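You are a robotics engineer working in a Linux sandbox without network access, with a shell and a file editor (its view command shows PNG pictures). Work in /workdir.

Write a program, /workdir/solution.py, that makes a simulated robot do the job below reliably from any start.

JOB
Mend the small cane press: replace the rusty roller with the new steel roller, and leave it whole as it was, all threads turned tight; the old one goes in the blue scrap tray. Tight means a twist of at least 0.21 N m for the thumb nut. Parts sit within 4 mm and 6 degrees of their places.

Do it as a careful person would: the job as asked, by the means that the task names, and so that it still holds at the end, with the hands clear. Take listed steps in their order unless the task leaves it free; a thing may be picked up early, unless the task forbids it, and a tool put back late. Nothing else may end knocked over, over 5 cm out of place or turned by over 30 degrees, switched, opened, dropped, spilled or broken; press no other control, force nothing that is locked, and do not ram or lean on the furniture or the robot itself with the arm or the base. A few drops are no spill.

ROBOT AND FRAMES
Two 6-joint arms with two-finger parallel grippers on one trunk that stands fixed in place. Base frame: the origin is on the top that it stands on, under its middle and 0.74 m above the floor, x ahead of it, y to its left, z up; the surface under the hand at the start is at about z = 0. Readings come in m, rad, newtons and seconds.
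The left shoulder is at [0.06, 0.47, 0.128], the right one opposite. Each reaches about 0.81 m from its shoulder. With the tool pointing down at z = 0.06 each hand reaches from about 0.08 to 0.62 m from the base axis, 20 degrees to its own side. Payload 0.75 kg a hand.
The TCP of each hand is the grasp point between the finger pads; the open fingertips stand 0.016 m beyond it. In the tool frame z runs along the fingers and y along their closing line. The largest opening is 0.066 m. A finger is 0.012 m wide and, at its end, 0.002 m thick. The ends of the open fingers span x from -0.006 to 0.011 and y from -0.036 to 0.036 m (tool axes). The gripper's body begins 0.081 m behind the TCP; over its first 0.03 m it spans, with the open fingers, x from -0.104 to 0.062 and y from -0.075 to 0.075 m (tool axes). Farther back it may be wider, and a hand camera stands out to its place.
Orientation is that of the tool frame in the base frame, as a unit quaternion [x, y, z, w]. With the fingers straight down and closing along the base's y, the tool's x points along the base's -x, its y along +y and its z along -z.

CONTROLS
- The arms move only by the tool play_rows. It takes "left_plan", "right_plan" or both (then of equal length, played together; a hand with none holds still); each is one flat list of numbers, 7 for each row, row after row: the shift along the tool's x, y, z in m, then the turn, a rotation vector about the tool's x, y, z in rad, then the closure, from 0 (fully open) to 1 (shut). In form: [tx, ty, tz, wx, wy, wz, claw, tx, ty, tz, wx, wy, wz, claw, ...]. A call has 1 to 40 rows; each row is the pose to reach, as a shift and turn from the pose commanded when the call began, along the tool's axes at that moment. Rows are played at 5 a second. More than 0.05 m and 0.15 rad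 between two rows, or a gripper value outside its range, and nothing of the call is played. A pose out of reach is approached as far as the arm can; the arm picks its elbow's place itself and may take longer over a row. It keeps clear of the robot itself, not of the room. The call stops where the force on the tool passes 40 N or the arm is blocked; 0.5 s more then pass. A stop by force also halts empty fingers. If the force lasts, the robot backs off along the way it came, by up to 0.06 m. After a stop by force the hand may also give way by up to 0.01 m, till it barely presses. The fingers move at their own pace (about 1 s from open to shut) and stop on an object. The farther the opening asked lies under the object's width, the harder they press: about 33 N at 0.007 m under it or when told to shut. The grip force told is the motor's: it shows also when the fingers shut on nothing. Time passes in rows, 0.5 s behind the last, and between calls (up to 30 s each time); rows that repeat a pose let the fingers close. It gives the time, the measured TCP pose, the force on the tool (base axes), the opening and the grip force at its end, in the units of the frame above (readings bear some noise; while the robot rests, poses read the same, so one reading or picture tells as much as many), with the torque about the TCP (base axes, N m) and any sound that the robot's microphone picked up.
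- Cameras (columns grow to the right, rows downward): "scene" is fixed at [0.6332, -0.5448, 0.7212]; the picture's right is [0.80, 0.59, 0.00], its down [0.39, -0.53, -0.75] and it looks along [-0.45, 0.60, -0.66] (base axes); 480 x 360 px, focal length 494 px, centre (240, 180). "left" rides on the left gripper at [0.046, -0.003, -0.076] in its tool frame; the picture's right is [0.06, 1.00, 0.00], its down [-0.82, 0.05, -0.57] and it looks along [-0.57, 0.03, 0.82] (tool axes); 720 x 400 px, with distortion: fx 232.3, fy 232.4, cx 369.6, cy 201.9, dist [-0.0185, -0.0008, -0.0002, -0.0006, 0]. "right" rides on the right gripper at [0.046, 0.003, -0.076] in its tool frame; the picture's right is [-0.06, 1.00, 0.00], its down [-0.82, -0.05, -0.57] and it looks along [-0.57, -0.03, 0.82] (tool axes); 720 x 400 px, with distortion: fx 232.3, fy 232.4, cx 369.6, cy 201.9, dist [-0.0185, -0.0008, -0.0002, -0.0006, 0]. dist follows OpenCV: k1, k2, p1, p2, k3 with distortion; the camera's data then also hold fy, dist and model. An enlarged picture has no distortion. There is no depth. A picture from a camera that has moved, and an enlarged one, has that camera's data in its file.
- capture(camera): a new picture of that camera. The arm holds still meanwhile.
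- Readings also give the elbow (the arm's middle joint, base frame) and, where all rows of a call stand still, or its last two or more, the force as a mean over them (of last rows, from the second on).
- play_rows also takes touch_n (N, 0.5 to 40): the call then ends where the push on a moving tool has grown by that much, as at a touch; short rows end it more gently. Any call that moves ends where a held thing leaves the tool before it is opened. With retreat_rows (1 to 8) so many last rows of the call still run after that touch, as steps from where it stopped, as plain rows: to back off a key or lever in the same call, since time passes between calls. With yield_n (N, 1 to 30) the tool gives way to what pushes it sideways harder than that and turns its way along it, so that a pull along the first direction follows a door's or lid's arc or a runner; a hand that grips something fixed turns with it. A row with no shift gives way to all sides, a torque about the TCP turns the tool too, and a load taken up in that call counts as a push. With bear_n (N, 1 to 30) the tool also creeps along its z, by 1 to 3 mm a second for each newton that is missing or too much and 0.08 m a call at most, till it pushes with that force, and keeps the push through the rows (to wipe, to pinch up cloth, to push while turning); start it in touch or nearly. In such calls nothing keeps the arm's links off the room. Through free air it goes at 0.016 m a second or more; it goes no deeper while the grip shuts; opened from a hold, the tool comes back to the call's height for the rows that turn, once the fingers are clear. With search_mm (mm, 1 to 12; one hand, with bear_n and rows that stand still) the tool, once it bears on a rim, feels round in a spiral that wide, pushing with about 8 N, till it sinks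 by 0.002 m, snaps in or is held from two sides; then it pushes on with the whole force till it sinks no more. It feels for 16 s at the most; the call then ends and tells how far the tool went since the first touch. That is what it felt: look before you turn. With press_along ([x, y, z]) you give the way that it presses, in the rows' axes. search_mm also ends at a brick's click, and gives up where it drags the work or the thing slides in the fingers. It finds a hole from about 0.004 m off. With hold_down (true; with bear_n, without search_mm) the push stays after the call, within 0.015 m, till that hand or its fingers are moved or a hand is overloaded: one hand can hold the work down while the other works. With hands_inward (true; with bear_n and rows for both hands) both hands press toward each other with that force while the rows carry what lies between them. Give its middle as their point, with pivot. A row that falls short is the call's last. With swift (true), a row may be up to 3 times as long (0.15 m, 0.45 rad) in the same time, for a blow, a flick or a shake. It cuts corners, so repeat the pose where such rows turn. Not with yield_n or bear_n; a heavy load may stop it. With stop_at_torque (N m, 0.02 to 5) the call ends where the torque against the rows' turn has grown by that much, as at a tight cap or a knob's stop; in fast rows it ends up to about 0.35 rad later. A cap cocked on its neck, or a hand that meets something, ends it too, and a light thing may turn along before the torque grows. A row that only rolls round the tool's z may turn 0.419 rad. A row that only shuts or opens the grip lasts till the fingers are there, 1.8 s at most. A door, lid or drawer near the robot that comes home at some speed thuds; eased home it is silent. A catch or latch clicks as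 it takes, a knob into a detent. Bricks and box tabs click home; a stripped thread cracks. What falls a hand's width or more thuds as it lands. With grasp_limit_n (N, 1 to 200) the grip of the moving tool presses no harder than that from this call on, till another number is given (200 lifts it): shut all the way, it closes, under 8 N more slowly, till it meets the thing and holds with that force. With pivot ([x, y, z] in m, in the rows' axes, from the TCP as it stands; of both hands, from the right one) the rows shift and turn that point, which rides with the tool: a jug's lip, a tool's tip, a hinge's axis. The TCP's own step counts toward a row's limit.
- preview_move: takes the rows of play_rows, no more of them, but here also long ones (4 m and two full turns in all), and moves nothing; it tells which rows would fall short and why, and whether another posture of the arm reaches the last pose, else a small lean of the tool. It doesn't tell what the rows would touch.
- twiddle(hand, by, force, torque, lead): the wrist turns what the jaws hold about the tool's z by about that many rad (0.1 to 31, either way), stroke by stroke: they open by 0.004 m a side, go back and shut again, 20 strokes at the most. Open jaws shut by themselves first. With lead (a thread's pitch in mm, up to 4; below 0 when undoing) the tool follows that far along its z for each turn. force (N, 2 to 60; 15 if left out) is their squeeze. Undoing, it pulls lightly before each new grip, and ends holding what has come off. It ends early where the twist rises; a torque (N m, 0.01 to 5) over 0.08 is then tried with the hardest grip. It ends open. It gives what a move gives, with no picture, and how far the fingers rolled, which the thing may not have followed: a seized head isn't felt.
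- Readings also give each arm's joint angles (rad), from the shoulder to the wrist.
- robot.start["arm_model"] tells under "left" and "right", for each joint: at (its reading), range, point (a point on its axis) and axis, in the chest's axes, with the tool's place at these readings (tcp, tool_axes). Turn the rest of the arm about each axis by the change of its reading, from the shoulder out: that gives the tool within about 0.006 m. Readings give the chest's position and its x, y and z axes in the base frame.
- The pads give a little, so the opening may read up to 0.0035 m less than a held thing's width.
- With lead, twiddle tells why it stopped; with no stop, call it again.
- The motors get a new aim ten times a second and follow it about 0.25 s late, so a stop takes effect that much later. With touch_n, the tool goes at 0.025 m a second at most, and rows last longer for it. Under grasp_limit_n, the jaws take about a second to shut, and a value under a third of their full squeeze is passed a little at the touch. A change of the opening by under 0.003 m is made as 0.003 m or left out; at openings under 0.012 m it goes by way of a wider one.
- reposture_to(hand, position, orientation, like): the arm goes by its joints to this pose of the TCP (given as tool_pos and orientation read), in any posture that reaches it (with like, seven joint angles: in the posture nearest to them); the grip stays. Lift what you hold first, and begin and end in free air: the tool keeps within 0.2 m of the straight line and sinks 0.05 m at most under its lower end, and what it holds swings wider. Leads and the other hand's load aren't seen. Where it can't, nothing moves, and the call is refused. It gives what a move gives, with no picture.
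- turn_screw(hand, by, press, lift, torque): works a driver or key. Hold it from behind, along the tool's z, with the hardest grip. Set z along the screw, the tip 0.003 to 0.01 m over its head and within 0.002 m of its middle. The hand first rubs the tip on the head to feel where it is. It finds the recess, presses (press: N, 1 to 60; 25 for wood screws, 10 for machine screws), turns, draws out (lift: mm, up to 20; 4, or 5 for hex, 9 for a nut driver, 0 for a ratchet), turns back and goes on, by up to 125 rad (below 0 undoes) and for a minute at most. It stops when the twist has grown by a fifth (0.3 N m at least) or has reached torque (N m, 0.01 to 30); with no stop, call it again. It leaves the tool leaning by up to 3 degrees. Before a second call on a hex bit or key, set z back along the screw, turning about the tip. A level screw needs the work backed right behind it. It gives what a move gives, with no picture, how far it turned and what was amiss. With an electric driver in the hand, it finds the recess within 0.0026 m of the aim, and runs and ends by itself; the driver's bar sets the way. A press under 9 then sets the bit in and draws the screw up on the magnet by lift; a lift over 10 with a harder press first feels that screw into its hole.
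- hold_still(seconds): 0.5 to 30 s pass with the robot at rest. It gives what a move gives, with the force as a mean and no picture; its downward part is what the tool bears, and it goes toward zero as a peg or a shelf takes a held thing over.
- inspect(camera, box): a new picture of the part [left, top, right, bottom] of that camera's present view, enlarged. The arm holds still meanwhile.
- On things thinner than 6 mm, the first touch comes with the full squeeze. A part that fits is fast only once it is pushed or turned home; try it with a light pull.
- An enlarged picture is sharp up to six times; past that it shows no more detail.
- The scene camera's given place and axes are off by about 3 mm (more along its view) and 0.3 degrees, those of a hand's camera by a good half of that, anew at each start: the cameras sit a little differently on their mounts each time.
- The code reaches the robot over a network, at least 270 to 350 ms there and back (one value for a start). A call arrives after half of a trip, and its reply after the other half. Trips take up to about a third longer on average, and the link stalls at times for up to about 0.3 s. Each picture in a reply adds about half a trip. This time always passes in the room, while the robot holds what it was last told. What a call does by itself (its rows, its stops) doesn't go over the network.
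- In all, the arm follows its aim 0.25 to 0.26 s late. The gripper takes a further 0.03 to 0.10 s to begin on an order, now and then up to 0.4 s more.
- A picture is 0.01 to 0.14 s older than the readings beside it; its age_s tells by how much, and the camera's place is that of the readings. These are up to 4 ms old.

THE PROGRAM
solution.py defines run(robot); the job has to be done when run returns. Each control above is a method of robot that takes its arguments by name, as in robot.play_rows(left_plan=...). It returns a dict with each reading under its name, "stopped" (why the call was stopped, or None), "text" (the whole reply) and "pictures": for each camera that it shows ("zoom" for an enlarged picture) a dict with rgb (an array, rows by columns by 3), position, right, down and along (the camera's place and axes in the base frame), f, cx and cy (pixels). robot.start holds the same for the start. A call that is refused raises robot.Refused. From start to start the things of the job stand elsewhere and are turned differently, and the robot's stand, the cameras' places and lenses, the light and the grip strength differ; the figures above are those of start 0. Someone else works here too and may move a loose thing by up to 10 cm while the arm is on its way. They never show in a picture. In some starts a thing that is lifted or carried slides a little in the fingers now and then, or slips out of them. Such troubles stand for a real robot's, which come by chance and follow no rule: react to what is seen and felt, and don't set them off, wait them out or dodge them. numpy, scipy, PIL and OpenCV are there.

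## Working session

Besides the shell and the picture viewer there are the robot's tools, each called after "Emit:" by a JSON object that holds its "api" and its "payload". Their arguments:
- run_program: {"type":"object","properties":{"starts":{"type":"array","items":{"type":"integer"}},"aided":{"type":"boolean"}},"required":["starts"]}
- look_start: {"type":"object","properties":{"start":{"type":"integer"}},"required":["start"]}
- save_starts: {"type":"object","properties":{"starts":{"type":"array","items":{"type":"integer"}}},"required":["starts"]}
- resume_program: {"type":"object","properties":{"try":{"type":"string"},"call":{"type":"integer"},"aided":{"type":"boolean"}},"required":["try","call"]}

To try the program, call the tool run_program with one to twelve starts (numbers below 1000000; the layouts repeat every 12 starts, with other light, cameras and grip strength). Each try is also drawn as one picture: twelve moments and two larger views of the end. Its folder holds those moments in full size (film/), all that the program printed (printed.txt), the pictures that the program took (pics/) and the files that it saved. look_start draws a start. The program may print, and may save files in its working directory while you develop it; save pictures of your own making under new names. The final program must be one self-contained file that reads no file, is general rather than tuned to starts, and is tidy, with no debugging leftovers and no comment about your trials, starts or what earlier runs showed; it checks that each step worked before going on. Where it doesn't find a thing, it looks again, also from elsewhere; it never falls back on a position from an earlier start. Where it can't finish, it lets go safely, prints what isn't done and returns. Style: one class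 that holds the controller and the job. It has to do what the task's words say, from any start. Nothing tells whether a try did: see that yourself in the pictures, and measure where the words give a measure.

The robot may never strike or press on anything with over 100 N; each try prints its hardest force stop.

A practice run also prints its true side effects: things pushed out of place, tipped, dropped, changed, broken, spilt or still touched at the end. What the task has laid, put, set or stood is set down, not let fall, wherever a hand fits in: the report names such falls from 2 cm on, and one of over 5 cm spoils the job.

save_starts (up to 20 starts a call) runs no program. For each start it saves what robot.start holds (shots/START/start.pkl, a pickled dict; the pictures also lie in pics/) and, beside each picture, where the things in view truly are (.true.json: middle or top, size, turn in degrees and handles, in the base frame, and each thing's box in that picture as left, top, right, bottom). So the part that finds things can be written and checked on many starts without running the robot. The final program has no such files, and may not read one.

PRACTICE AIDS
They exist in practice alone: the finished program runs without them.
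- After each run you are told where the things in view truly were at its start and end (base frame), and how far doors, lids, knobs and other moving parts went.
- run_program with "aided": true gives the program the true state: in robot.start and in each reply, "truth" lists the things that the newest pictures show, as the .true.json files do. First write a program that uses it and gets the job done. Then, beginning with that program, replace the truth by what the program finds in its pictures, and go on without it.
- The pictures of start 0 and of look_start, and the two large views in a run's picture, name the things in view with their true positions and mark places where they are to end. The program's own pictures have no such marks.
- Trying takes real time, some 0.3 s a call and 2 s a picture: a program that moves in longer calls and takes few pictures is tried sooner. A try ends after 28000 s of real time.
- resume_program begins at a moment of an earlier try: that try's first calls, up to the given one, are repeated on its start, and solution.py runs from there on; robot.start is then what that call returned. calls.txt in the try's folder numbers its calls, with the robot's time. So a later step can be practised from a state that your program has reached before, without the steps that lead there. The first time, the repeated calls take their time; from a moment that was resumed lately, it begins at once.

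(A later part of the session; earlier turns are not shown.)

```bash
cd /workdir/dev && cat c_vision.py; cat z_debug.py; cat show.sh
```

```text
# ---------------------------------------------------------------- finding a shape in a picture

CELL, TABLE_COLOUR = 0.005, np.float32([0.72, 0.6, 0.42])
TABLE = np.stack(np.meshgrid(np.arange(0, 0.5, CELL), np.arange(-0.55, 0.55, CELL), 0.0, indexing="ij"), -1)[:, :, 0]


def ramp(value, low, high):
    return np.clip((value - low) / (high - low), 0, 1)


def camera_pose(picture):
    axes = np.array([picture["right"], picture["down"], picture["along"]], float).T
    return frame(picture["position"], Rotation.from_matrix(axes).as_matrix())


def make_lens(picture):
    return Record(f=picture["f"], centre=np.array([picture["cx"], picture["cy"]]) - 0.5,
                  size=np.array(picture["rgb"].shape[1::-1]), pose=camera_pose(picture))


def white_balance(picture):
    """The gains that give the table its usual colour; it is the largest of the light things in a picture."""
    samples, inside = on_table(make_lens(picture), cv2.GaussianBlur(picture["rgb"], (0, 0), 1.0), TABLE[:70, 30:-30])
    samples = np.log(samples[inside] + 0.5)
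    light = samples[:, :2].sum(1)
    unlike = samples - np.median(samples[light >= np.percentile(light, 70)], 0)
    table = samples[(np.ptp(unlike, axis=1) < 0.2) & (unlike.mean(1) > -0.5)]
    return TABLE_COLOUR / np.exp(np.median(table[:, 1]) + np.median(table - table[:, 1:2], 0))


def hues(rgb):
    red, green, blue = np.moveaxis(np.log(rgb + 0.04), -1, 0)
    return np.dstack([np.maximum(red, green), red - green, green - blue])


def make_view(picture, gains):
    """A picture without distortion, with its camera and a map for each paint, told by how it differs from the table."""
    view, rgb = make_lens(picture), np.float32(picture["rgb"] * gains)
    light, redness, yellowness = np.moveaxis(hues(cv2.GaussianBlur(rgb, (0, 0), 1.0)) - hues(TABLE_COLOUR), 2, 0)
    is_green = ramp(np.minimum(-0.2 - redness, yellowness + 0.33), 0.02, 0.2)
    is_blue = ramp(-yellowness, 0.43, 0.63)
    drab = (1 - is_green) * (1 - is_blue)
    is_rust = ramp(-light, 0.1, 0.45) * ramp(redness, 0.08, 0.17)
    is_dark = ramp(-light, 0.4, 0.75) * drab * (1 - ramp(redness, 0.02, 0.1))
    is_wood = ramp(redness, 0.025, 0.075) * ramp(yellowness, -0.08, 0.02)
    is_steel = ramp(-redness, 0.03, 0.1) * ramp(light, -0.6, -0.3) * drab
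    is_brass = ramp(yellowness, 0.2, 0.45)
    view.tone = np.sqrt(cv2.GaussianBlur(rgb, (0, 0), 0.6) + 0.01)
    view.cues = np.dstack([is_green, is_dark, is_blue, is_rust, is_wood, is_steel, is_brass])
    view.bare = np.float32((np.abs(redness) < 0.07) & (np.abs(yellowness) < 0.16) & (light > -0.55))
    return view


def on_table(view, image, points):
    """What a map of the picture shows at a grid of points, and which of them lie within it."""
    pixels = project(view, apply(inverse(view.pose), points))
    return sample(image, pixels), (pixels > 0).all(2) & (pixels < view.size).all(2)


def project(view, points):
    return points[..., :2] / np.maximum(points[..., 2:], 1e-3) * view.f + view.centre


def rays(view, pixels):
    return np.concatenate([(pixels - view.centre) / view.f, np.ones(pixels.shape[:-1] + (1,))], -1)


def sample(image, pixels):
    pixels = pixels.astype(np.float32)
    return cv2.remap(image, pixels[..., 0], pixels[..., 1], cv2.INTER_LINEAR, borderMode=cv2.BORDER_REPLICATE)


def cast(scene, directions):
    """Depth, paint and normal of what each ray meets first among (shape, pose in the camera)."""
    depth, paint, normal = np.full(len(directions), 9.0), np.full(len(directions), -1), np.zeros((len(directions), 3))
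    for body, pose in scene:
        normals = body.planes[:, :3] @ pose[:3, :3].T
        slope = (directions @ normals.T).astype(np.float32)
        slope[slope == 0] = 1e-9
        reach = (normals @ pose[:3, 3] - body.planes[:, 3]).astype(np.float32) / slope
        entries = np.where(slope < 0, reach, -9)
        enter = np.maximum.reduceat(entries, body.starts, 1)
        enter[(enter > np.minimum.reduceat(np.where(slope > 0, reach, 9), body.starts, 1)) | (enter < 0)] = 9
        first = enter.min(1)
        hit = first < depth
        depth[hit], paint[hit] = first[hit], body.paint[enter[hit].argmin(1)]
        normal[hit] = normals[np.abs(entries[hit] - first[hit, None]).argmin(1)]
    return depth, paint, normal


def outline(view, body, pose, others=(), count=500, margin=-3):
    """Points on the visible edges of a shape, with their normals in the picture and the paint on both sides."""
    corners = apply(pose, body.corners)
    a, b = corners[body.edges[:, 0]], corners[body.edges[:, 1]]
    front = np.einsum("efk,ek->ef", body.normals @ pose[:3, :3].T, a) < 0
    drawn = (front[:, 0] != front[:, 1]) | (body.sharp & front.any(1))
    drawn &= (body.weight[body.owner] > 0) & (a[:, 2] > 0.01) & (b[:, 2] > 0.01)
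    if not drawn.any():
        return None
    a, b, weight, rounded = a[drawn], b[drawn], body.weight[body.owner[drawn]], ~body.sharp[drawn]
    along = project(view, b) - project(view, a)
    length = np.hypot(*along.T) + 1e-9
    run = np.cumsum(np.minimum(length, 900))
    step = np.clip(run[-1] / (2 * count), 1.5, 4000 / count)
    marks = np.arange(0, run[-1], step)
    edge = np.searchsorted(run, marks)
    points = b[edge] + (a - b)[edge] * ((run[edge] - marks) / np.minimum(length, 900)[edge])[:, None]
    pixels = project(view, points)
    inside = (pixels > -margin).all(1) & (pixels < view.size - 1 + margin).all(1)
    edge, points, pixels = edge[inside], points[inside], pixels[inside]
    normal = np.c_[-along[edge, 1], along[edge, 0]] / length[edge, None]
    probes = np.vstack([pixels, pixels - 2 * normal, pixels + 2 * normal])
    depth, paint, facing = (x.reshape((3, len(edge)) + x.shape[1:])
                            for x in cast([(body, pose), *others], rays(view, probes)))
    slack = 0.0007 + points[:, 2] * 8 / view.f
    seen = (paint[1] != paint[2]) | ((facing[1] * facing[2]).sum(1) < 0.8) | (np.abs(depth[1] - depth[2]) > 3 * slack)
    seen &= depth[0] > points[:, 2] - 0.0007
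    seen &= np.minimum(depth[1], depth[2]) > points[:, 2] - slack - 0.01 * rounded[edge]
    if seen.sum() < 12:
        return None
    sign = (paint[2, seen, None] == np.arange(PLAIN)) * 1.0 - (paint[1, seen, None] == np.arange(PLAIN))
    plain = np.where(paint[1, seen] == paint[2, seen], 0.4, 1.0)
    return Record(points=points[seen], pixels=pixels[seen], normal=normal[seen], sign=sign, step=step,
                  weight=weight[edge[seen]] * plain)


def normal_jacobian(view, points, normal):
    """Pixels by which points move along their normals for each twist of the shape in the camera's frame."""
    slope = np.c_[normal, -(normal * points[:, :2]).sum(1) / points[:, 2]] * view.f / points[:, 2:]
    return np.c_[slope, np.cross(points, slope)]


def contrast(maps, edges, pixels, scale):
    """From 0 to 1: how much the steps in the tone and the cues at some pixels look like the expected edges."""
    tone, cues = (sample(m, pixels + scale * edges.normal) - sample(m, pixels - scale * edges.normal) for m in maps)
    plain = np.minimum(np.linalg.norm(tone, axis=-1) / 0.12, 1)
    told = np.clip((cues * edges.sign).sum(-1) * 1.5, -0.3, 1)
    return np.where(edges.sign.any(-1), 0.35 * plain + 0.65 * told, 0.7 * plain)


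def blurred_maps(view, scale):
    return [cv2.GaussianBlur(m, (0, 0), 0.6 * scale) for m in (view.tone, view.cues)]


def search(view, edges, covariance, tries=2500):
    """The twist within the covariance that lays the edges best on the picture, by a beam search from coarse to fine."""
    random = np.random.default_rng(1)
    rows = np.vstack([normal_jacobian(view, edges.points, np.tile(n, (len(edges.points), 1))) for n in np.eye(2)])
    motion = rows.T @ rows / len(rows)
    stiffness = np.linalg.inv(covariance)
    reach = np.sqrt(np.trace(motion @ covariance))
    extent = np.sqrt(abs(np.linalg.eigvalsh(np.cov(edges.pixels.T))[0]))
    scale = float(np.clip(min(reach / 2.5, extent / 2.5), 1.2, 10))
    twists = np.vstack([np.zeros(6), random.normal(size=(tries, 6)) @ np.linalg.cholesky(covariance).T * 1.2])
    while True:
        maps = blurred_maps(view, scale)
        root = np.linalg.cholesky(np.linalg.inv(stiffness + 3 * motion / scale ** 2))
        for _ in range(3):
            turned = edges.points @ Rotation.from_rotvec(twists[:, 3:]).as_matrix().transpose(0, 2, 1)
            pixels = project(view, turned + twists[:, None, :3])
            score = contrast(maps, edges, pixels, scale) @ edges.weight / edges.weight.sum()
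            score -= 0.004 * np.einsum("ki,ij,kj->k", twists, stiffness, twists)
            beam = []
            for twist in twists[np.argsort(-score)[:300]]:
                if len(beam) < 12 and all((twist - b) @ motion @ (twist - b) > (0.5 * scale) ** 2 for b in beam):
                    beam.append(twist)
            parents = np.repeat(beam, np.r_[100, 50, np.full(10, 25)][:len(beam)], 0)
            twists = np.vstack([beam, parents + random.normal(size=parents.shape) @ root.T])
        if scale < 1.6:
            return beam[0]
        scale /= 1.6


def match(view, edges, reach):
    """For each edge point, how far along its normal the picture's edge lies, and how clear that is."""
    offsets = np.arange(-reach - 2, reach + 3)
    tangent = edges.normal[:, ::-1] * (1, -1)
    across = edges.pixels[:, None] + offsets[:, None] * edges.normal[:, None]
    lines = [across + s * tangent[:, None] for s in (-1.5, 0, 1.5)]
    tone, cues = (sum(sample(m, line) for line in lines) / 3 for m in (view.tone, view.cues))
    slope = np.linalg.norm(tone[:, 2:] - tone[:, :-2], axis=2)
    middle = slope[:, 1:-1]
    told = np.clip(((cues[:, 4:] - cues[:, :-4]) * edges.sign[:, None]).sum(2) * 1.5, -0.3, 1)
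    merit = ((middle >= slope[:, :-2]) & (middle > slope[:, 2:])) * np.minimum(middle, 0.15) ** 0.7 * (0.4 + told)
    merit *= np.exp(-0.5 * (offsets[2:-2] / (0.6 * reach)) ** 2)
    index, best = np.arange(len(merit)), merit.argmax(1)
    left, peak, right = (slope[index, best + k] for k in range(3))
    offset = offsets[best + 2] + 0.5 * (left - right) / np.minimum(left - 2 * peak + right, -1e-6)
    clear = ramp(peak, 0.012, 0.06) * (merit[index, best] > 0)
    return np.where(clear > 0, offset, 0), clear


def locate(view, body, guess, covariance, others=(), tries=2500):
    """Pose of a shape in the camera's frame near a guess, with its covariance and the share of edges that fit.

    A shape that lies shifted along its sides still fits these, so the share is also given for its weaker direction."""
    edges = outline(view, body, guess, others, 160)
    if edges is None:
        return None
    pose = from_twist(search(view, edges, covariance, tries)) @ guess
    stiffness = np.linalg.inv(covariance)
    for reach in (5, 3, 2, 2):
        edges = outline(view, body, pose, others)
        if edges is None:
            return None
        offset, clear = match(view, edges, reach)
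        rows = normal_jacobian(view, edges.points, edges.normal)
        strayed, step = to_twist(pose @ inverse(guess)), np.zeros(6)
        for _ in range(4):
            miss = offset - rows @ step
            weight = edges.weight * clear / (1 + (miss / (0.35 * reach)) ** 2) ** 2 * min(edges.step / 6, 1)
            information = rows.T @ (rows * weight[:, None])
            step = np.linalg.solve(information + stiffness, rows.T @ (weight * offset) - stiffness @ strayed)
        pose = from_twist(step) @ pose
    agrees, telling = ramp(clear, 0, 0.5) * (np.abs(miss) < 0.8), (rows[:, :3] @ pose[:3, :2]) ** 2 + 1e-9
    telling *= (edges.weight / telling.sum(1))[:, None]
    return Record(pose=pose, covariance=np.linalg.inv(information / 4 + stiffness),
                  fit=np.average(agrees, weights=edges.weight), least=(agrees @ telling / telling.sum(0)).min(),
                  length=edges.weight.sum() * edges.step)


def depth_map(view, scene, step=6):
    """Depth of the known shapes at every few pixels."""
    pixels = np.dstack(np.meshgrid(*(np.arange(0, n + step, step) for n in view.size)))
    return cast(scene, rays(view, pixels.reshape(-1, 2)))[0].reshape(pixels.shape[:2]).astype(np.float32), step


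def sweep(view, body, stances, low, high, others, grid):
    """The likeliest poses of a shape that has one of the stances anywhere between two corners of the table."""
    to_camera, (hidden, step), blurred, best = inverse(view.pose), depth_map(view, others), {}, []
    counts = np.maximum(np.ceil(np.subtract(high, low) / 0.15), 1).astype(int)
    cell = np.subtract(high, low) / counts
    offsets = np.dstack(np.meshgrid(*(np.arange(-c / 2, c / 2, grid) + grid / 2 for c in cell), 0)).reshape(-1, 3)
    for index in np.ndindex(*counts):
        middle = shift(*(low + (np.array(index) + 0.5) * cell))
        distance = (to_camera @ middle)[2, 3]
        if distance < 0.04:
            continue
        scale = 1.5 ** np.clip(np.round(np.log(0.7 * grid * view.f / distance) / np.log(1.5)), 1, 7)
        if scale not in blurred:
            blurred[scale] = blurred_maps(view, scale)
        for stance in stances:
            edges = outline(view, body, to_camera @ middle @ stance, count=70, margin=np.inf)
            if edges is None:
                continue
            points = edges.points + (offsets @ to_camera[:3, :3].T)[:, None]
            pixels = project(view, points)
            score = contrast(blurred[scale], edges, pixels, scale)
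            seen = (pixels > 0).all(2) & (pixels < view.size).all(2) & (sample(hidden, pixels / step) > points[..., 2])
            score = np.where(seen, score, 0.15) @ edges.weight / edges.weight.sum()
            best += [(score[k], shift(*offsets[k]) @ middle @ stance) for k in np.argsort(-score)[:3]]
    kept = []
    for _, pose in sorted(best, key=lambda entry: -entry[0]):
        if len(kept) < 8 and all(np.abs(apply(pose - other, body.corners)).max() > 3 * grid for other in kept):
            kept.append(pose)
    return kept


def painted(view, body, pose, others):
    """How well, from 0 to 1, the visible faces of a shape show their paints in the picture."""
    pixels = np.clip(project(view, apply(pose, body.corners)), 0, view.size - 1)
    pixels = np.dstack(np.meshgrid(*np.linspace(pixels.min(0), pixels.max(0), 32).T))
    directions = rays(view, pixels.reshape(-1, 2))
    depth, paints, _ = cast([(body, pose)], directions)
    seen = np.flatnonzero((paints != PLAIN) & (depth < cast(others, directions)[0]))
    return float(sample(view.cues, pixels).reshape(-1, PLAIN)[seen, paints[seen]].mean()) if len(seen) > 8 else 0.0



import pickle, os, time, functools
np.set_printoptions(precision=2, suppress=True, linewidth=200)
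_n = [0, 0]
_log = open("trace.txt", "w")
_fits = []
TRUE = {"new roller": "new steel roller", "top roller": "dark top roller", "rusty roller": "rusty roller", "bridge": "press bridge", "front nut": "thumb nut",
        "back nut": "thumb nut", "rest": "roller rest", "tray": "blue scrap tray"}
def trace(*a):
    print(f"[{_n[1]}]", *a, file=_log, flush=True)
def twist_text(x):
    return f"{(x[:3]*1000).round(1)} {np.degrees(x[3:]).round(1)}"
def rel(m, pose):
    P = m.place("press")
    return ((pose[:3, 3] - (0 if P is None else P[:3, 3])) / MM).round(1)
def snap(name, view, f):
    im = np.asarray(view.rgb)[..., ::-1].copy()
    if f is not None:
        e = outline(view, f.body, f.pose, f.others)
        for u in (e.pixels if e else ()): cv2.circle(im, tuple(np.round(u * 16).astype(int)), 12, (255, 0, 255), -1, cv2.LINE_AA, 4)
        name += "_%02d" % (f.fit * 100)
    _n[0] += 1
    cv2.imwrite(f"s{_n[1]:03d}_{_n[0]:03d}_{name.replace(' ', '')}.jpg", im)
_make_view = make_view
def make_view(picture, gains):
    v = _make_view(picture, gains); v.rgb = picture["rgb"]
    return v
_locate = locate
def locate(view, *a, **k):
    f = _locate(view, *a, **k); _fits.append((view, f)); del _fits[:-40]
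    if f is not None: f.body, f.others = a[0], (a[3] if len(a) > 3 else ())
    return f
def hook(name):
    def deco(fn):
        orig = getattr(PressMender, name)
        setattr(PressMender, name, lambda self, *a, **k: fn(self, functools.partial(orig, self, *a, **k), *a, **k))
    return deco
@hook("call")
def _(m, go, control, **k):
    _n[1] += 1
    r = go()
    extra = [l for l in r["text"].split("\n") if not l.startswith(("left_", "right_", "chest", "time_s", "left joints allow", "right joints allow")) and "it has an f" not in l and l.strip()]
    extra = [l for l in extra if not l.startswith("stops so far")]
    if extra or r["stopped"]: trace("   *", control, "t=%.0f" % r["time_s"], extra)
    if control == "inspect" and os.path.exists("/workdir/dev/KEEP"): checkpoint(m, None)
    return r
@hook("play")
def _(m, go, hand, poses, **k):
    try: return go()
    finally: trace("play", hand, len(poses), "to", rel(m, poses[-1]), "miss", twist_text(to_twist(inverse(poses[-1]) @ m.tool(hand))), "F", m.reading[hand + "_wrist_force"], "gap %.1f" % (m.gap(hand) / MM),
                   "at", rel(m, m.tool(hand)))
@hook("roll_to")
def _(m, go, hand, *a, **k):
    start = m.wrist(hand); r = go()
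    trace("roll", hand, "%.2f -> %.2f" % (start, m.wrist(hand)), "gap %.1f" % (m.gap(hand) / MM), "at", rel(m, m.tool(hand)), r[hand + "_wrist_force"], r[hand + "_wrist_torque"])
    return r
@hook("sight")
def _(m, go, view, name, guesses, *a):
    del _fits[:]; best = go()
    shown = best or max((f for _, f in _fits if f and hasattr(f, "paint")), key=lambda f: f.fit, default=None)
    snap(name, view, shown)
    if shown is None: trace("sight", view.camera, name, "none", truth(m, name))
    else: trace("sight", view.camera, name, "" if best else "REJECTED", "fit %.2f least %.2f paint %.2f len %d" % (shown.fit, shown.least, shown.paint, shown.length), "at", rel(m, shown.place), "yaw %.1f" % (heading(shown.place) / DEG),
          "off " + twist_text(to_twist(inverse(guesses[0]) @ shown.place)) if len(guesses) == 1 else "", truth(m, name))
    return best
@hook("find_fingers")
def _(m, go, hand):
    before = m.arms[hand].to_tool
    try: go()
    finally: snap("fingers", *_fits[-1]); trace("fingers", hand, twist_text(to_twist(inverse(before) @ m.arms[hand].to_tool)), _fits[-1][1] and _fits[-1][1].fit)
@hook("check_press")
def _(m, go, hand):
    before = m.tool(hand); ok = go(); f = _fits[-1][1]; snap("press", *_fits[-1])
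    trace("press", hand, "ok" if ok else "NOT FOUND", f and "fit %.2f len %d" % (f.fit, f.length), "change", twist_text(to_twist(inverse(before) @ m.tool(hand))))
    return ok
@hook("check_hold")
def _(m, go, hand, name):
    t = m.things[name]; before = t.pose; del _fits[:]
    try: go()
    finally:
        f = _fits and _fits[-1][1]; _fits and snap("held " + name, *_fits[-1])
        trace("held", name, f and "fit %.2f least %.2f n %d" % (f.fit, f.least, len(_fits)), "change", twist_text(to_twist(t.pose @ inverse(before))), "now", (apply(t.pose, np.multiply(t.grip, MM)) / MM).round(1), "tilt %.1f" % (m.tilt(name) / DEG),
              "at", rel(m, m.place(name)), truth(m, name))
@hook("let_down")
def _(m, go, hand, name, place, *a):
    try: go()
    finally:
        if "truth" in m.reading: m.look_at("scene", name)
        trace("ended", name, "%.1f" % ((m.place(name) - place)[2, 3] / MM), rel(m, m.place(name)), truth(m, name))
@hook("tighten")
def _(m, go, hand, name):
    n = _n[1]; r = go(); trace("tightened", name, "%.2f" % r, "calls", _n[1] - n)
    return r
@hook("advance")
def _(m, go, hand, name, base):
    try: done = go()
    except Setback as e:
        trace("SETBACK", e, truth(m, name)); checkpoint(m, "setback"); raise
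    if not done: checkpoint(m, f"{name} on {m.things[name].base}")
    return done
@hook("recover")
def _(m, go, name):
    try: go()
    except Setback as e:
        trace("SETBACK in recover", e); raise
@hook("survey")
def _(m, go):
    go(); trace("parking", {k: rel(m, v) for k, v in m.parking.items()}); checkpoint(m, "survey")
def truth(self, name):
    out = [t for t in self.reading.get("truth", []) if t["name"] == TRUE.get(name, name)]
    press = [t["centre"] for t in self.start.get("truth", []) if t["name"] == "press bridge"]
    zero = np.array(press[0]) * (1, 1, 0) if press else np.round(self.place("press")[:3, 3], 2)
    return " ".join(f"T{((t['centre'] - zero) * 1000).round().astype(int)}/{t['yaw']:.0f}/{t['tilt']}" for t in out)
def checkpoint(m, name=""):
    d = {k: v for k, v in m.__dict__.items() if k not in ("robot", "start", "palm")}
    d["reading"] = {k: v for k, v in d["reading"].items() if k != "pictures"}
    d["things"] = {n: {k: getattr(t, k) for k in ("base", "pose", "lost", "tight", "measured") if hasattr(t, k)} for n, t in m.things.items()}
    d["start"] = {k: v for k, v in m.start.items() if k != "pictures"}
    d["start"]["pictures"] = {c: {k: (v.shape if k == "rgb" else v) for k, v in p.items()} for c, p in m.start["pictures"].items()}
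    pickle.dump((d, _n[1]), open(f"{'st' if name is None else 'ck'}{_n[1]:03d}.pkl", "wb"))
    if name is not None: trace("checkpoint", name, "t=%.0f" % m.reading["time_s"], "cpu %.0f" % time.process_time())
def restore(robot, run, n, kind="ck"):
    m = PressMender.__new__(PressMender)
    d, _n[1] = pickle.load(open(f"/workdir/runs/{run}/{kind}{n:03d}.pkl", "rb"))
    things = catalogue()
    for name, v in d["things"].items():
        things[name].__dict__.update(v)
        t = things[name]
        if t.base == "press" and t.kind != "nut" and np.allclose(t.pose, t.seat, atol=1e-3): t.pose = t.seat
    for p in d["start"]["pictures"].values(): p["rgb"] = np.zeros(p["rgb"], np.uint8)
    for arm in d["arms"].values(): arm.__dict__.setdefault("calibrated", True)
    m.working, m.steps = "right", list(STEPS)
    m.__dict__.update(d); m.robot, m.things, m.palm = robot, things, shape(palm_solids())
    return m
#!/bin/bash
cd /workdir/runs; d=${1:-$(ls -td 0* | head -1)}; echo $d; grep -vE "\] (play|roll|press \w+ ok|checkpoint)" $d/trace.txt | sed 's/  */ /g; s/\[ /[/g; s/ off \[[^T]*/ /; s/ change \[[^n]*now/ now/' | cut -c1-150
```

```bash
cd /workdir/dev && cat a_core.py b_models.py c_vision.py d_arm.py e_ctl.py f_job.py > ../solution.py && python3 -m py_compile ../solution.py && grep -nE "open\(|pickle|truth|imwrite|trace\(" ../solution.py; wc -l ../solution.py; cp ../solution.py /workdir/dev/old/final_a.py; echo built
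```

```text
409:    reach = np.sqrt(np.trace(motion @ covariance))
1540 ../solution.py
built
```

Emit:
{"api": "run_program", "payload": {"starts": [48,49,50,51,52,53,54,55,56,57,58,59], "aided": false}}

```text
start 48: the program ran to its end; ended at 1239 s after 551 calls; force stops 0; side effects: none; picture: runs/042_start48/film.png
truly, at the start (base frame, m): new steel roller middle [0.174, -0.241, 0.036], turned 66.0 degrees; dark top roller middle [0.22, 0.003, 0.116], turned 90.0 degrees; press bridge middle [0.22, 0.0, 0.15], turned 90.0 degrees; thumb nut middle [0.244, -0.058, 0.162], turned 90.0 degrees; thumb nut middle [0.196, 0.058, 0.162], turned 90.0 degrees; rusty roller middle [0.22, 0.003, 0.066], turned 90.0 degrees; blue scrap tray inside top [0.196, 0.25, 0.004], turned 90.0 degrees; blue scrap tray middle [0.196, 0.25, 0.018], turned 90.0 degrees; roller rest middle [0.1, -0.215, 0.021], turned 66.0 degrees
truly, at the end (base frame, m): new steel roller middle [0.22, 0.004, 0.066], turned 90.0 degrees; dark top roller middle [0.22, 0.003, 0.116], turned 90.0 degrees; press bridge middle [0.221, 0.0, 0.15], turned 90.0 degrees; thumb nut middle [0.244, -0.058, 0.162], turned 25.0 degrees; thumb nut middle [0.196, 0.058, 0.162], turned 79.0 degrees; rusty roller middle [0.199, 0.251, 0.027], turned 90.0 degrees; blue scrap tray inside top [0.196, 0.25, 0.004], turned 90.0 degrees; blue scrap tray middle [0.196, 0.25, 0.018], turned 90.0 degrees
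The press is mended and the rusty roller lies in the scrap tray.

start 49: the program ran to its end; ended at 1170 s after 520 calls; force stops 0; side effects: none; picture: runs/042_start49/film.png
truly, at the start (base frame, m): new steel roller middle [0.227, -0.327, 0.036], turned 62.0 degrees; dark top roller middle [0.17, -0.047, 0.116], turned 90.0 degrees; press bridge middle [0.17, -0.05, 0.15], turned 90.0 degrees; thumb nut middle [0.194, -0.108, 0.162], turned 90.0 degrees; thumb nut middle [0.146, 0.008, 0.162], turned 90.0 degrees; rusty roller middle [0.17, -0.047, 0.066], turned 90.0 degrees; blue scrap tray inside top [0.15, 0.248, 0.004], turned 114.0 degrees; roller rest middle [0.155, -0.295, 0.021], turned 62.0 degrees; blue scrap tray middle [0.15, 0.248, 0.018], turned 114.0 degrees
truly, at the end (base frame, m): new steel roller middle [0.17, -0.045, 0.066], turned 90.0 degrees; dark top roller middle [0.17, -0.047, 0.116], turned 90.0 degrees; press bridge middle [0.17, -0.049, 0.15], turned 90.0 degrees; thumb nut middle [0.194, -0.108, 0.162], turned 24.0 degrees; thumb nut middle [0.146, 0.008, 0.162], turned 18.0 degrees; rusty roller middle [0.149, 0.246, 0.027], turned 114.0 degrees; blue scrap tray inside top [0.15, 0.247, 0.004], turned 114.0 degrees; roller rest middle [0.155, -0.296, 0.021], turned 62.0 degrees; blue scrap tray middle [0.15, 0.247, 0.018], turned 114.0 degrees
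The press is mended and the rusty roller lies in the scrap tray.

start 50: the program ran to its end; ended at 1242 s after 551 calls; force stops 0; side effects: none; picture: runs/042_start50/film.png
truly, at the start (base frame, m): new steel roller middle [0.112, -0.22, 0.036], turned 96.0 degrees; dark top roller middle [0.17, 0.004, 0.116], turned 90.0 degrees; press bridge middle [0.17, 0.0, 0.15], turned 90.0 degrees; thumb nut middle [0.194, -0.058, 0.162], turned 90.0 degrees; thumb nut middle [0.146, 0.058, 0.162], turned 90.0 degrees; rusty roller middle [0.17, 0.004, 0.066], turned 90.0 degrees; blue scrap tray inside top [0.22, 0.292, 0.004], turned 83.0 degrees; blue scrap tray middle [0.22, 0.292, 0.018], turned 83.0 degrees
truly, at the end (base frame, m): new steel roller middle [0.17, 0.004, 0.066], turned 90.0 degrees; dark top roller middle [0.17, 0.003, 0.116], turned 90.0 degrees; press bridge middle [0.171, -0.001, 0.15], turned 90.0 degrees; thumb nut middle [0.194, -0.058, 0.162], turned 24.0 degrees; thumb nut middle [0.146, 0.058, 0.162], turned 17.0 degrees; rusty roller middle [0.224, 0.292, 0.027], turned 83.0 degrees; blue scrap tray inside top [0.22, 0.292, 0.004], turned 83.0 degrees; blue scrap tray middle [0.22, 0.292, 0.018], turned 83.0 degrees
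The press is mended and the rusty roller lies in the scrap tray.

start 51: the program ran to its end; ended at 1219 s after 544 calls; force stops 0; side effects: none; picture: runs/042_start51/film.png
truly, at the start (base frame, m): new steel roller middle [0.206, -0.275, 0.036], turned 87.0 degrees; dark top roller middle [0.17, -0.046, 0.116], turned 90.0 degrees; press bridge middle [0.17, -0.05, 0.15], turned 90.0 degrees; thumb nut middle [0.194, -0.108, 0.162], turned 90.0 degrees; thumb nut middle [0.146, 0.008, 0.162], turned 90.0 degrees; rusty roller middle [0.17, -0.046, 0.066], turned 90.0 degrees; blue scrap tray inside top [0.156, 0.195, 0.004], turned 88.0 degrees; roller rest middle [0.127, -0.276, 0.021], turned 87.0 degrees; blue scrap tray middle [0.156, 0.195, 0.018], turned 88.0 degrees
truly, at the end (base frame, m): new steel roller middle [0.17, -0.045, 0.066], turned 90.0 degrees; dark top roller middle [0.17, -0.045, 0.116], turned 90.0 degrees; press bridge middle [0.17, -0.05, 0.15], turned 90.0 degrees; thumb nut middle [0.194, -0.108, 0.162], turned 24.0 degrees; thumb nut middle [0.146, 0.008, 0.162], turned 19.0 degrees; rusty roller middle [0.157, 0.195, 0.027], turned 88.0 degrees; blue scrap tray inside top [0.156, 0.195, 0.004], turned 88.0 degrees; roller rest middle [0.127, -0.275, 0.021], turned 87.0 degrees; blue scrap tray middle [0.156, 0.195, 0.018], turned 88.0 degrees
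The press is mended and the rusty roller lies in the scrap tray.

start 52: the program ran to its end; ended at 1204 s after 549 calls; force stops 0; side effects: none; picture: runs/042_start52/film.png
truly, at the start (base frame, m): new steel roller middle [0.225, -0.237, 0.036], turned 86.0 degrees; dark top roller middle [0.17, -0.047, 0.116], turned 90.0 degrees; press bridge middle [0.17, -0.05, 0.15], turned 90.0 degrees; thumb nut middle [0.194, -0.108, 0.162], turned 90.0 degrees; thumb nut middle [0.146, 0.008, 0.162], turned 90.0 degrees; rusty roller middle [0.17, -0.047, 0.066], turned 90.0 degrees; blue scrap tray inside top [0.223, 0.211, 0.004], turned 92.0 degrees; roller rest middle [0.146, -0.237, 0.021], turned 86.0 degrees; blue scrap tray middle [0.223, 0.211, 0.018], turned 92.0 degrees
truly, at the end (base frame, m): new steel roller middle [0.17, -0.046, 0.066], turned 90.0 degrees; dark top roller middle [0.17, -0.045, 0.116], turned 90.0 degrees; press bridge middle [0.171, -0.051, 0.15], turned 90.0 degrees; thumb nut middle [0.194, -0.108, 0.162], turned 26.0 degrees; thumb nut middle [0.146, 0.008, 0.162], turned 2.0 degrees; rusty roller middle [0.225, 0.211, 0.027], turned 92.0 degrees; blue scrap tray inside top [0.223, 0.211, 0.004], turned 92.0 degrees; roller rest middle [0.144, -0.237, 0.021], turned 86.0 degrees; blue scrap tray middle [0.223, 0.211, 0.018], turned 92.0 degrees
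The press is mended and the rusty roller lies in the scrap tray.

start 53: the program ran to its end; ended at 1279 s after 568 calls; force stops 0; side effects: none; picture: runs/042_start53/film.png
truly, at the start (base frame, m): new steel roller middle [0.144, -0.251, 0.036], turned 93.0 degrees; dark top roller middle [0.17, -0.047, 0.116], turned 90.0 degrees; press bridge middle [0.17, -0.05, 0.15], turned 90.0 degrees; thumb nut middle [0.194, -0.108, 0.162], turned 90.0 degrees; thumb nut middle [0.146, 0.008, 0.162], turned 90.0 degrees; rusty roller middle [0.17, -0.047, 0.066], turned 90.0 degrees; blue scrap tray inside top [0.229, 0.263, 0.004], turned 105.0 degrees; roller rest middle [0.067, -0.261, 0.021], turned 93.0 degrees; blue scrap tray middle [0.229, 0.263, 0.018], turned 105.0 degrees
truly, at the end (base frame, m): new steel roller middle [0.17, -0.045, 0.066], turned 90.0 degrees; dark top roller middle [0.17, -0.046, 0.116], turned 90.0 degrees; press bridge middle [0.17, -0.051, 0.15], turned 90.0 degrees; thumb nut middle [0.194, -0.108, 0.162], turned 24.0 degrees; thumb nut middle [0.146, 0.008, 0.162], turned 48.0 degrees; rusty roller middle [0.23, 0.264, 0.027], turned 105.0 degrees; blue scrap tray inside top [0.229, 0.263, 0.004], turned 105.0 degrees; blue scrap tray middle [0.229, 0.263, 0.018], turned 105.0 degrees; roller rest middle [0.067, -0.261, 0.021], turned 93.0 degrees
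The press is mended and the rusty roller lies in the scrap tray.

start 54: the program ran to its end; ended at 1236 s after 562 calls; force stops 0; side effects: none; picture: runs/042_start54/film.png
truly, at the start (base frame, m): new steel roller middle [0.319, -0.171, 0.036], turned 101.0 degrees; dark top roller middle [0.22, 0.004, 0.116], turned 90.0 degrees; press bridge middle [0.22, 0.0, 0.15], turned 90.0 degrees; thumb nut middle [0.244, -0.058, 0.162], turned 90.0 degrees; thumb nut middle [0.196, 0.058, 0.162], turned 90.0 degrees; rusty roller middle [0.22, 0.004, 0.066], turned 90.0 degrees; blue scrap tray middle [0.158, 0.259, 0.018], turned 107.0 degrees; roller rest middle [0.244, -0.191, 0.021], turned 101.0 degrees
truly, at the end (base frame, m): new steel roller middle [0.22, 0.005, 0.066], turned 90.0 degrees; dark top roller middle [0.22, 0.004, 0.116], turned 90.0 degrees; press bridge middle [0.22, 0.0, 0.15], turned 90.0 degrees; thumb nut middle [0.244, -0.058, 0.162], turned 56.0 degrees; thumb nut middle [0.196, 0.058, 0.162], turned 106.0 degrees; rusty roller middle [0.157, 0.258, 0.027], turned 107.0 degrees; blue scrap tray inside top [0.158, 0.259, 0.004], turned 107.0 degrees; blue scrap tray middle [0.158, 0.259, 0.018], turned 107.0 degrees; roller rest middle [0.242, -0.191, 0.021], turned 101.0 degrees
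The press is mended and the rusty roller lies in the scrap tray.

start 55: the program ran to its end; ended at 1327 s after 603 calls; force stops 0; side effects: none; picture: runs/042_start55/film.png
truly, at the start (base frame, m): new steel roller middle [0.25, -0.265, 0.036], turned 74.0 degrees; dark top roller middle [0.17, 0.003, 0.116], turned 90.0 degrees; press bridge middle [0.17, 0.0, 0.15], turned 90.0 degrees; thumb nut middle [0.194, -0.058, 0.162], turned 90.0 degrees; thumb nut middle [0.146, 0.058, 0.162], turned 90.0 degrees; rusty roller middle [0.17, 0.003, 0.066], turned 90.0 degrees; blue scrap tray inside top [0.209, 0.265, 0.004], turned 85.0 degrees; roller rest middle [0.174, -0.248, 0.021], turned 74.0 degrees; blue scrap tray middle [0.209, 0.265, 0.018], turned 85.0 degrees
truly, at the end (base frame, m): new steel roller middle [0.17, 0.005, 0.066], turned 90.0 degrees; dark top roller middle [0.17, 0.004, 0.116], turned 90.0 degrees; press bridge middle [0.171, 0.0, 0.15], turned 90.0 degrees; thumb nut middle [0.194, -0.058, 0.162], turned 25.0 degrees; thumb nut middle [0.146, 0.058, 0.162], turned 18.0 degrees; rusty roller middle [0.212, 0.265, 0.027], turned 85.0 degrees; blue scrap tray inside top [0.209, 0.265, 0.004], turned 85.0 degrees; blue scrap tray middle [0.209, 0.265, 0.018], turned 85.0 degrees; roller rest middle [0.174, -0.248, 0.021], turned 74.0 degrees
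The press is mended and the rusty roller lies in the scrap tray.

start 56: the program ran to its end; ended at 1216 s after 547 calls; force stops 0; side effects: none; picture: runs/042_start56/film.png
truly, at the start (base frame, m): new steel roller middle [0.276, -0.288, 0.036], turned 89.0 degrees; dark top roller middle [0.17, -0.047, 0.116], turned 90.0 degrees; press bridge middle [0.17, -0.05, 0.15], turned 90.0 degrees; thumb nut middle [0.194, -0.108, 0.162], turned 90.0 degrees; thumb nut middle [0.146, 0.008, 0.162], turned 90.0 degrees; rusty roller middle [0.17, -0.047, 0.066], turned 90.0 degrees; blue scrap tray inside top [0.119, 0.22, 0.004], turned 72.0 degrees; roller rest middle [0.198, -0.293, 0.021], turned 89.0 degrees; blue scrap tray middle [0.119, 0.22, 0.018], turned 72.0 degrees
truly, at the end (base frame, m): new steel roller middle [0.17, -0.045, 0.066], turned 90.0 degrees; dark top roller middle [0.17, -0.048, 0.116], turned 90.0 degrees; press bridge middle [0.171, -0.05, 0.15], turned 90.0 degrees; thumb nut middle [0.194, -0.108, 0.162], turned 143.0 degrees; thumb nut middle [0.146, 0.008, 0.162], turned 19.0 degrees; rusty roller middle [0.122, 0.22, 0.027], turned 73.0 degrees; blue scrap tray inside top [0.119, 0.22, 0.004], turned 72.0 degrees; roller rest middle [0.197, -0.293, 0.021], turned 89.0 degrees; blue scrap tray middle [0.119, 0.22, 0.018], turned 72.0 degrees
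The press is mended and the rusty roller lies in the scrap tray.

start 57: the program ran to its end; ended at 1492 s after 682 calls; force stops 0; side effects: none; picture: runs/042_start57/film.png
truly, at the start (base frame, m): new steel roller middle [0.222, -0.238, 0.036], turned 83.0 degrees; dark top roller middle [0.22, -0.047, 0.116], turned 90.0 degrees; press bridge middle [0.22, -0.05, 0.15], turned 90.0 degrees; thumb nut middle [0.244, -0.108, 0.162], turned 90.0 degrees; thumb nut middle [0.196, 0.008, 0.162], turned 90.0 degrees; rusty roller middle [0.22, -0.047, 0.066], turned 90.0 degrees; blue scrap tray inside top [0.122, 0.238, 0.004], turned 89.0 degrees; roller rest middle [0.144, -0.234, 0.021], turned 83.0 degrees
truly, at the end (base frame, m): new steel roller middle [0.22, -0.045, 0.066], turned 90.0 degrees; dark top roller middle [0.22, -0.045, 0.116], turned 90.0 degrees; press bridge middle [0.22, -0.049, 0.15], turned 90.0 degrees; thumb nut middle [0.244, -0.108, 0.162], turned 25.0 degrees; thumb nut middle [0.196, 0.008, 0.162], turned 17.0 degrees; rusty roller middle [0.122, 0.238, 0.027], turned 89.0 degrees; blue scrap tray inside top [0.122, 0.238, 0.004], turned 89.0 degrees; roller rest middle [0.144, -0.234, 0.021], turned 83.0 degrees; blue scrap tray middle [0.122, 0.238, 0.018], turned 89.0 degrees
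The press is mended and the rusty roller lies in the scrap tray.

start 58: the program ran to its end; ended at 1201 s after 552 calls; force stops 0; side effects: none; picture: runs/042_start58/film.png
truly, at the start (base frame, m): new steel roller middle [0.238, -0.248, 0.036], turned 89.0 degrees; dark top roller middle [0.17, -0.047, 0.116], turned 90.0 degrees; press bridge middle [0.17, -0.05, 0.15], turned 90.0 degrees; thumb nut middle [0.194, -0.108, 0.162], turned 90.0 degrees; thumb nut middle [0.146, 0.008, 0.162], turned 90.0 degrees; rusty roller middle [0.17, -0.047, 0.066], turned 90.0 degrees; blue scrap tray inside top [0.157, 0.248, 0.004], turned 68.0 degrees; roller rest middle [0.16, -0.251, 0.021], turned 89.0 degrees; blue scrap tray middle [0.157, 0.248, 0.018], turned 68.0 degrees
truly, at the end (base frame, m): new steel roller middle [0.17, -0.046, 0.066], turned 90.0 degrees; dark top roller middle [0.17, -0.046, 0.116], turned 90.0 degrees; press bridge middle [0.17, -0.049, 0.15], turned 90.0 degrees; thumb nut middle [0.194, -0.108, 0.162], turned 25.0 degrees; thumb nut middle [0.146, 0.008, 0.162], turned 17.0 degrees; rusty roller middle [0.16, 0.245, 0.027], turned 68.0 degrees; blue scrap tray middle [0.157, 0.248, 0.018], turned 68.0 degrees; roller rest middle [0.16, -0.252, 0.021], turned 89.0 degrees
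The press is mended and the rusty roller lies in the scrap tray.

start 59: the program ran to its end; ended at 1288 s after 572 calls; force stops 0; side effects: none; picture: runs/042_start59/film.png
truly, at the start (base frame, m): new steel roller middle [0.3, -0.291, 0.036], turned 77.0 degrees; dark top roller middle [0.22, 0.003, 0.116], turned 90.0 degrees; press bridge middle [0.22, 0.0, 0.15], turned 90.0 degrees; thumb nut middle [0.244, -0.058, 0.162], turned 90.0 degrees; thumb nut middle [0.196, 0.058, 0.162], turned 90.0 degrees; rusty roller middle [0.22, 0.003, 0.066], turned 90.0 degrees; blue scrap tray inside top [0.257, 0.271, 0.004], turned 86.0 degrees; blue scrap tray middle [0.257, 0.271, 0.018], turned 86.0 degrees; roller rest middle [0.223, -0.278, 0.021], turned 77.0 degrees
truly, at the end (base frame, m): new steel roller middle [0.22, 0.004, 0.066], turned 90.0 degrees; dark top roller middle [0.22, 0.005, 0.116], turned 90.0 degrees; press bridge middle [0.221, 0.0, 0.15], turned 90.0 degrees; thumb nut middle [0.244, -0.058, 0.162], turned 26.0 degrees; thumb nut middle [0.196, 0.058, 0.162], turned 77.0 degrees; rusty roller middle [0.26, 0.27, 0.027], turned 85.0 degrees; blue scrap tray inside top [0.257, 0.271, 0.004], turned 86.0 degrees; roller rest middle [0.223, -0.278, 0.021], turned 77.0 degrees; blue scrap tray middle [0.257, 0.271, 0.018], turned 86.0 degrees
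The press is mended and the rusty roller lies in the scrap tray.
```

View /workdir/runs/042_start57/film.png

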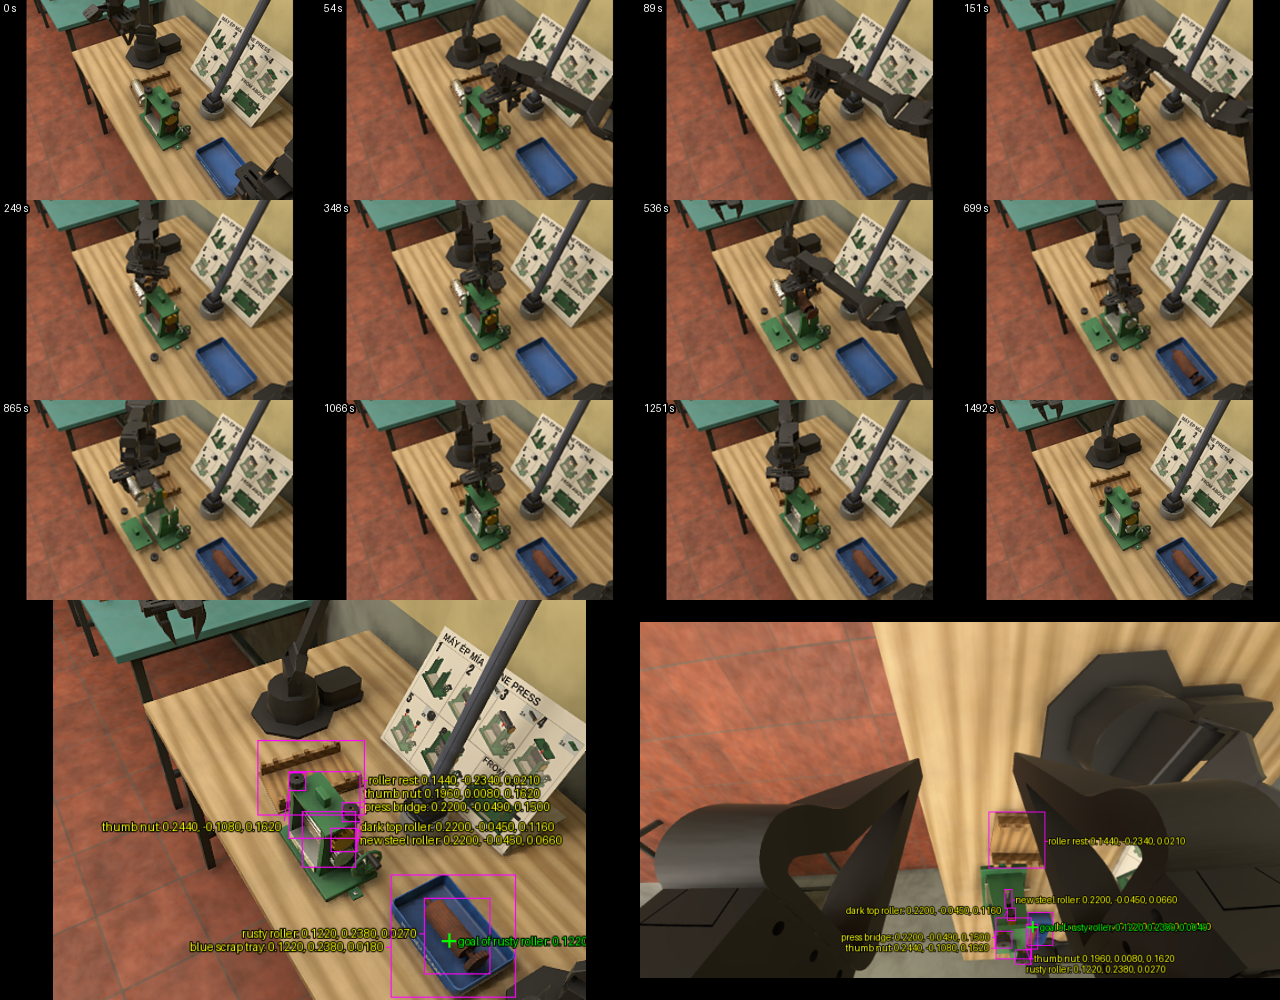

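```bash
cd /workdir/runs; ls 042_start57 | head; head -c 1500 042_start57/calls.txt; echo; cat 042_start57/printed.txt; grep -il -E "thud|crack|left the|slip" 042_start*/calls.txt
```

```text
calls.txt
film
film.png
pics
printed.txt
solution.py
1 4.2 s play_rows
2 11.3 s play_rows
3 11.6 s inspect
4 16.6 s inspect
5 17.5 s inspect
6 21.0 s inspect
7 21.8 s inspect
8 26.1 s inspect
9 26.9 s inspect
10 28.4 s play_rows
11 28.8 s inspect
12 34.4 s play_rows
13 39.8 s play_rows
14 40.2 s inspect
15 43.2 s play_rows
16 43.6 s inspect
17 47.8 s play_rows
18 48.2 s inspect
19 51.1 s play_rows
20 51.5 s inspect
21 53.6 s play_rows
22 56.3 s play_rows
23 56.6 s inspect
24 57.4 s inspect
25 60.3 s play_rows
26 60.6 s inspect
27 62.8 s play_rows
28 64.3 s play_rows
29 65.9 s play_rows
30 67.2 s play_rows
31 71.5 s play_rows
32 72.8 s play_rows
33 74.1 s play_rows
34 78.2 s play_rows
35 82.4 s play_rows
36 83.7 s play_rows
37 84.9 s play_rows
38 89.0 s play_rows
39 90.5 s play_rows
40 94.7 s play_rows
41 95.9 s play_rows
42 97.1 s play_rows
43 101.2 s play_rows
44 102.8 s play_rows
45 104.2 s play_rows
46 105.6 s play_rows
47 109.8 s play_rows
48 111.0 s play_rows
49 112.3 s play_rows
50 116.5 s play_rows
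51 120.7 s play_rows
52 121.9 s play_rows
53 123.2 s play_rows
54 127.2 s play_rows
55 131.4 s play_rows
56 132.7 s play_rows
57 133.9 s play_rows
58 138.3 s play_rows
59 142.8 s play_rows
60 144.1 s play_rows
61 146.2 s play_rows
62 146.5 s inspect
63 150.6 s play_rows
64 153.1 s play_rows
65 155.0 s play_rows
66 158.8 s play_rows
67 159.1 s inspect
68 162.2 s play_rows
69 163.7 s play_rows
70 165.2 s play_rows
71 166.5 s play_rows
72 168.3 s play_rows
73 171.8 s play_rows
74 172.1 s inspect
75 173.8 s play_rows
76 174.1 s in
The press is mended and the rusty roller lies in the scrap tray.
```

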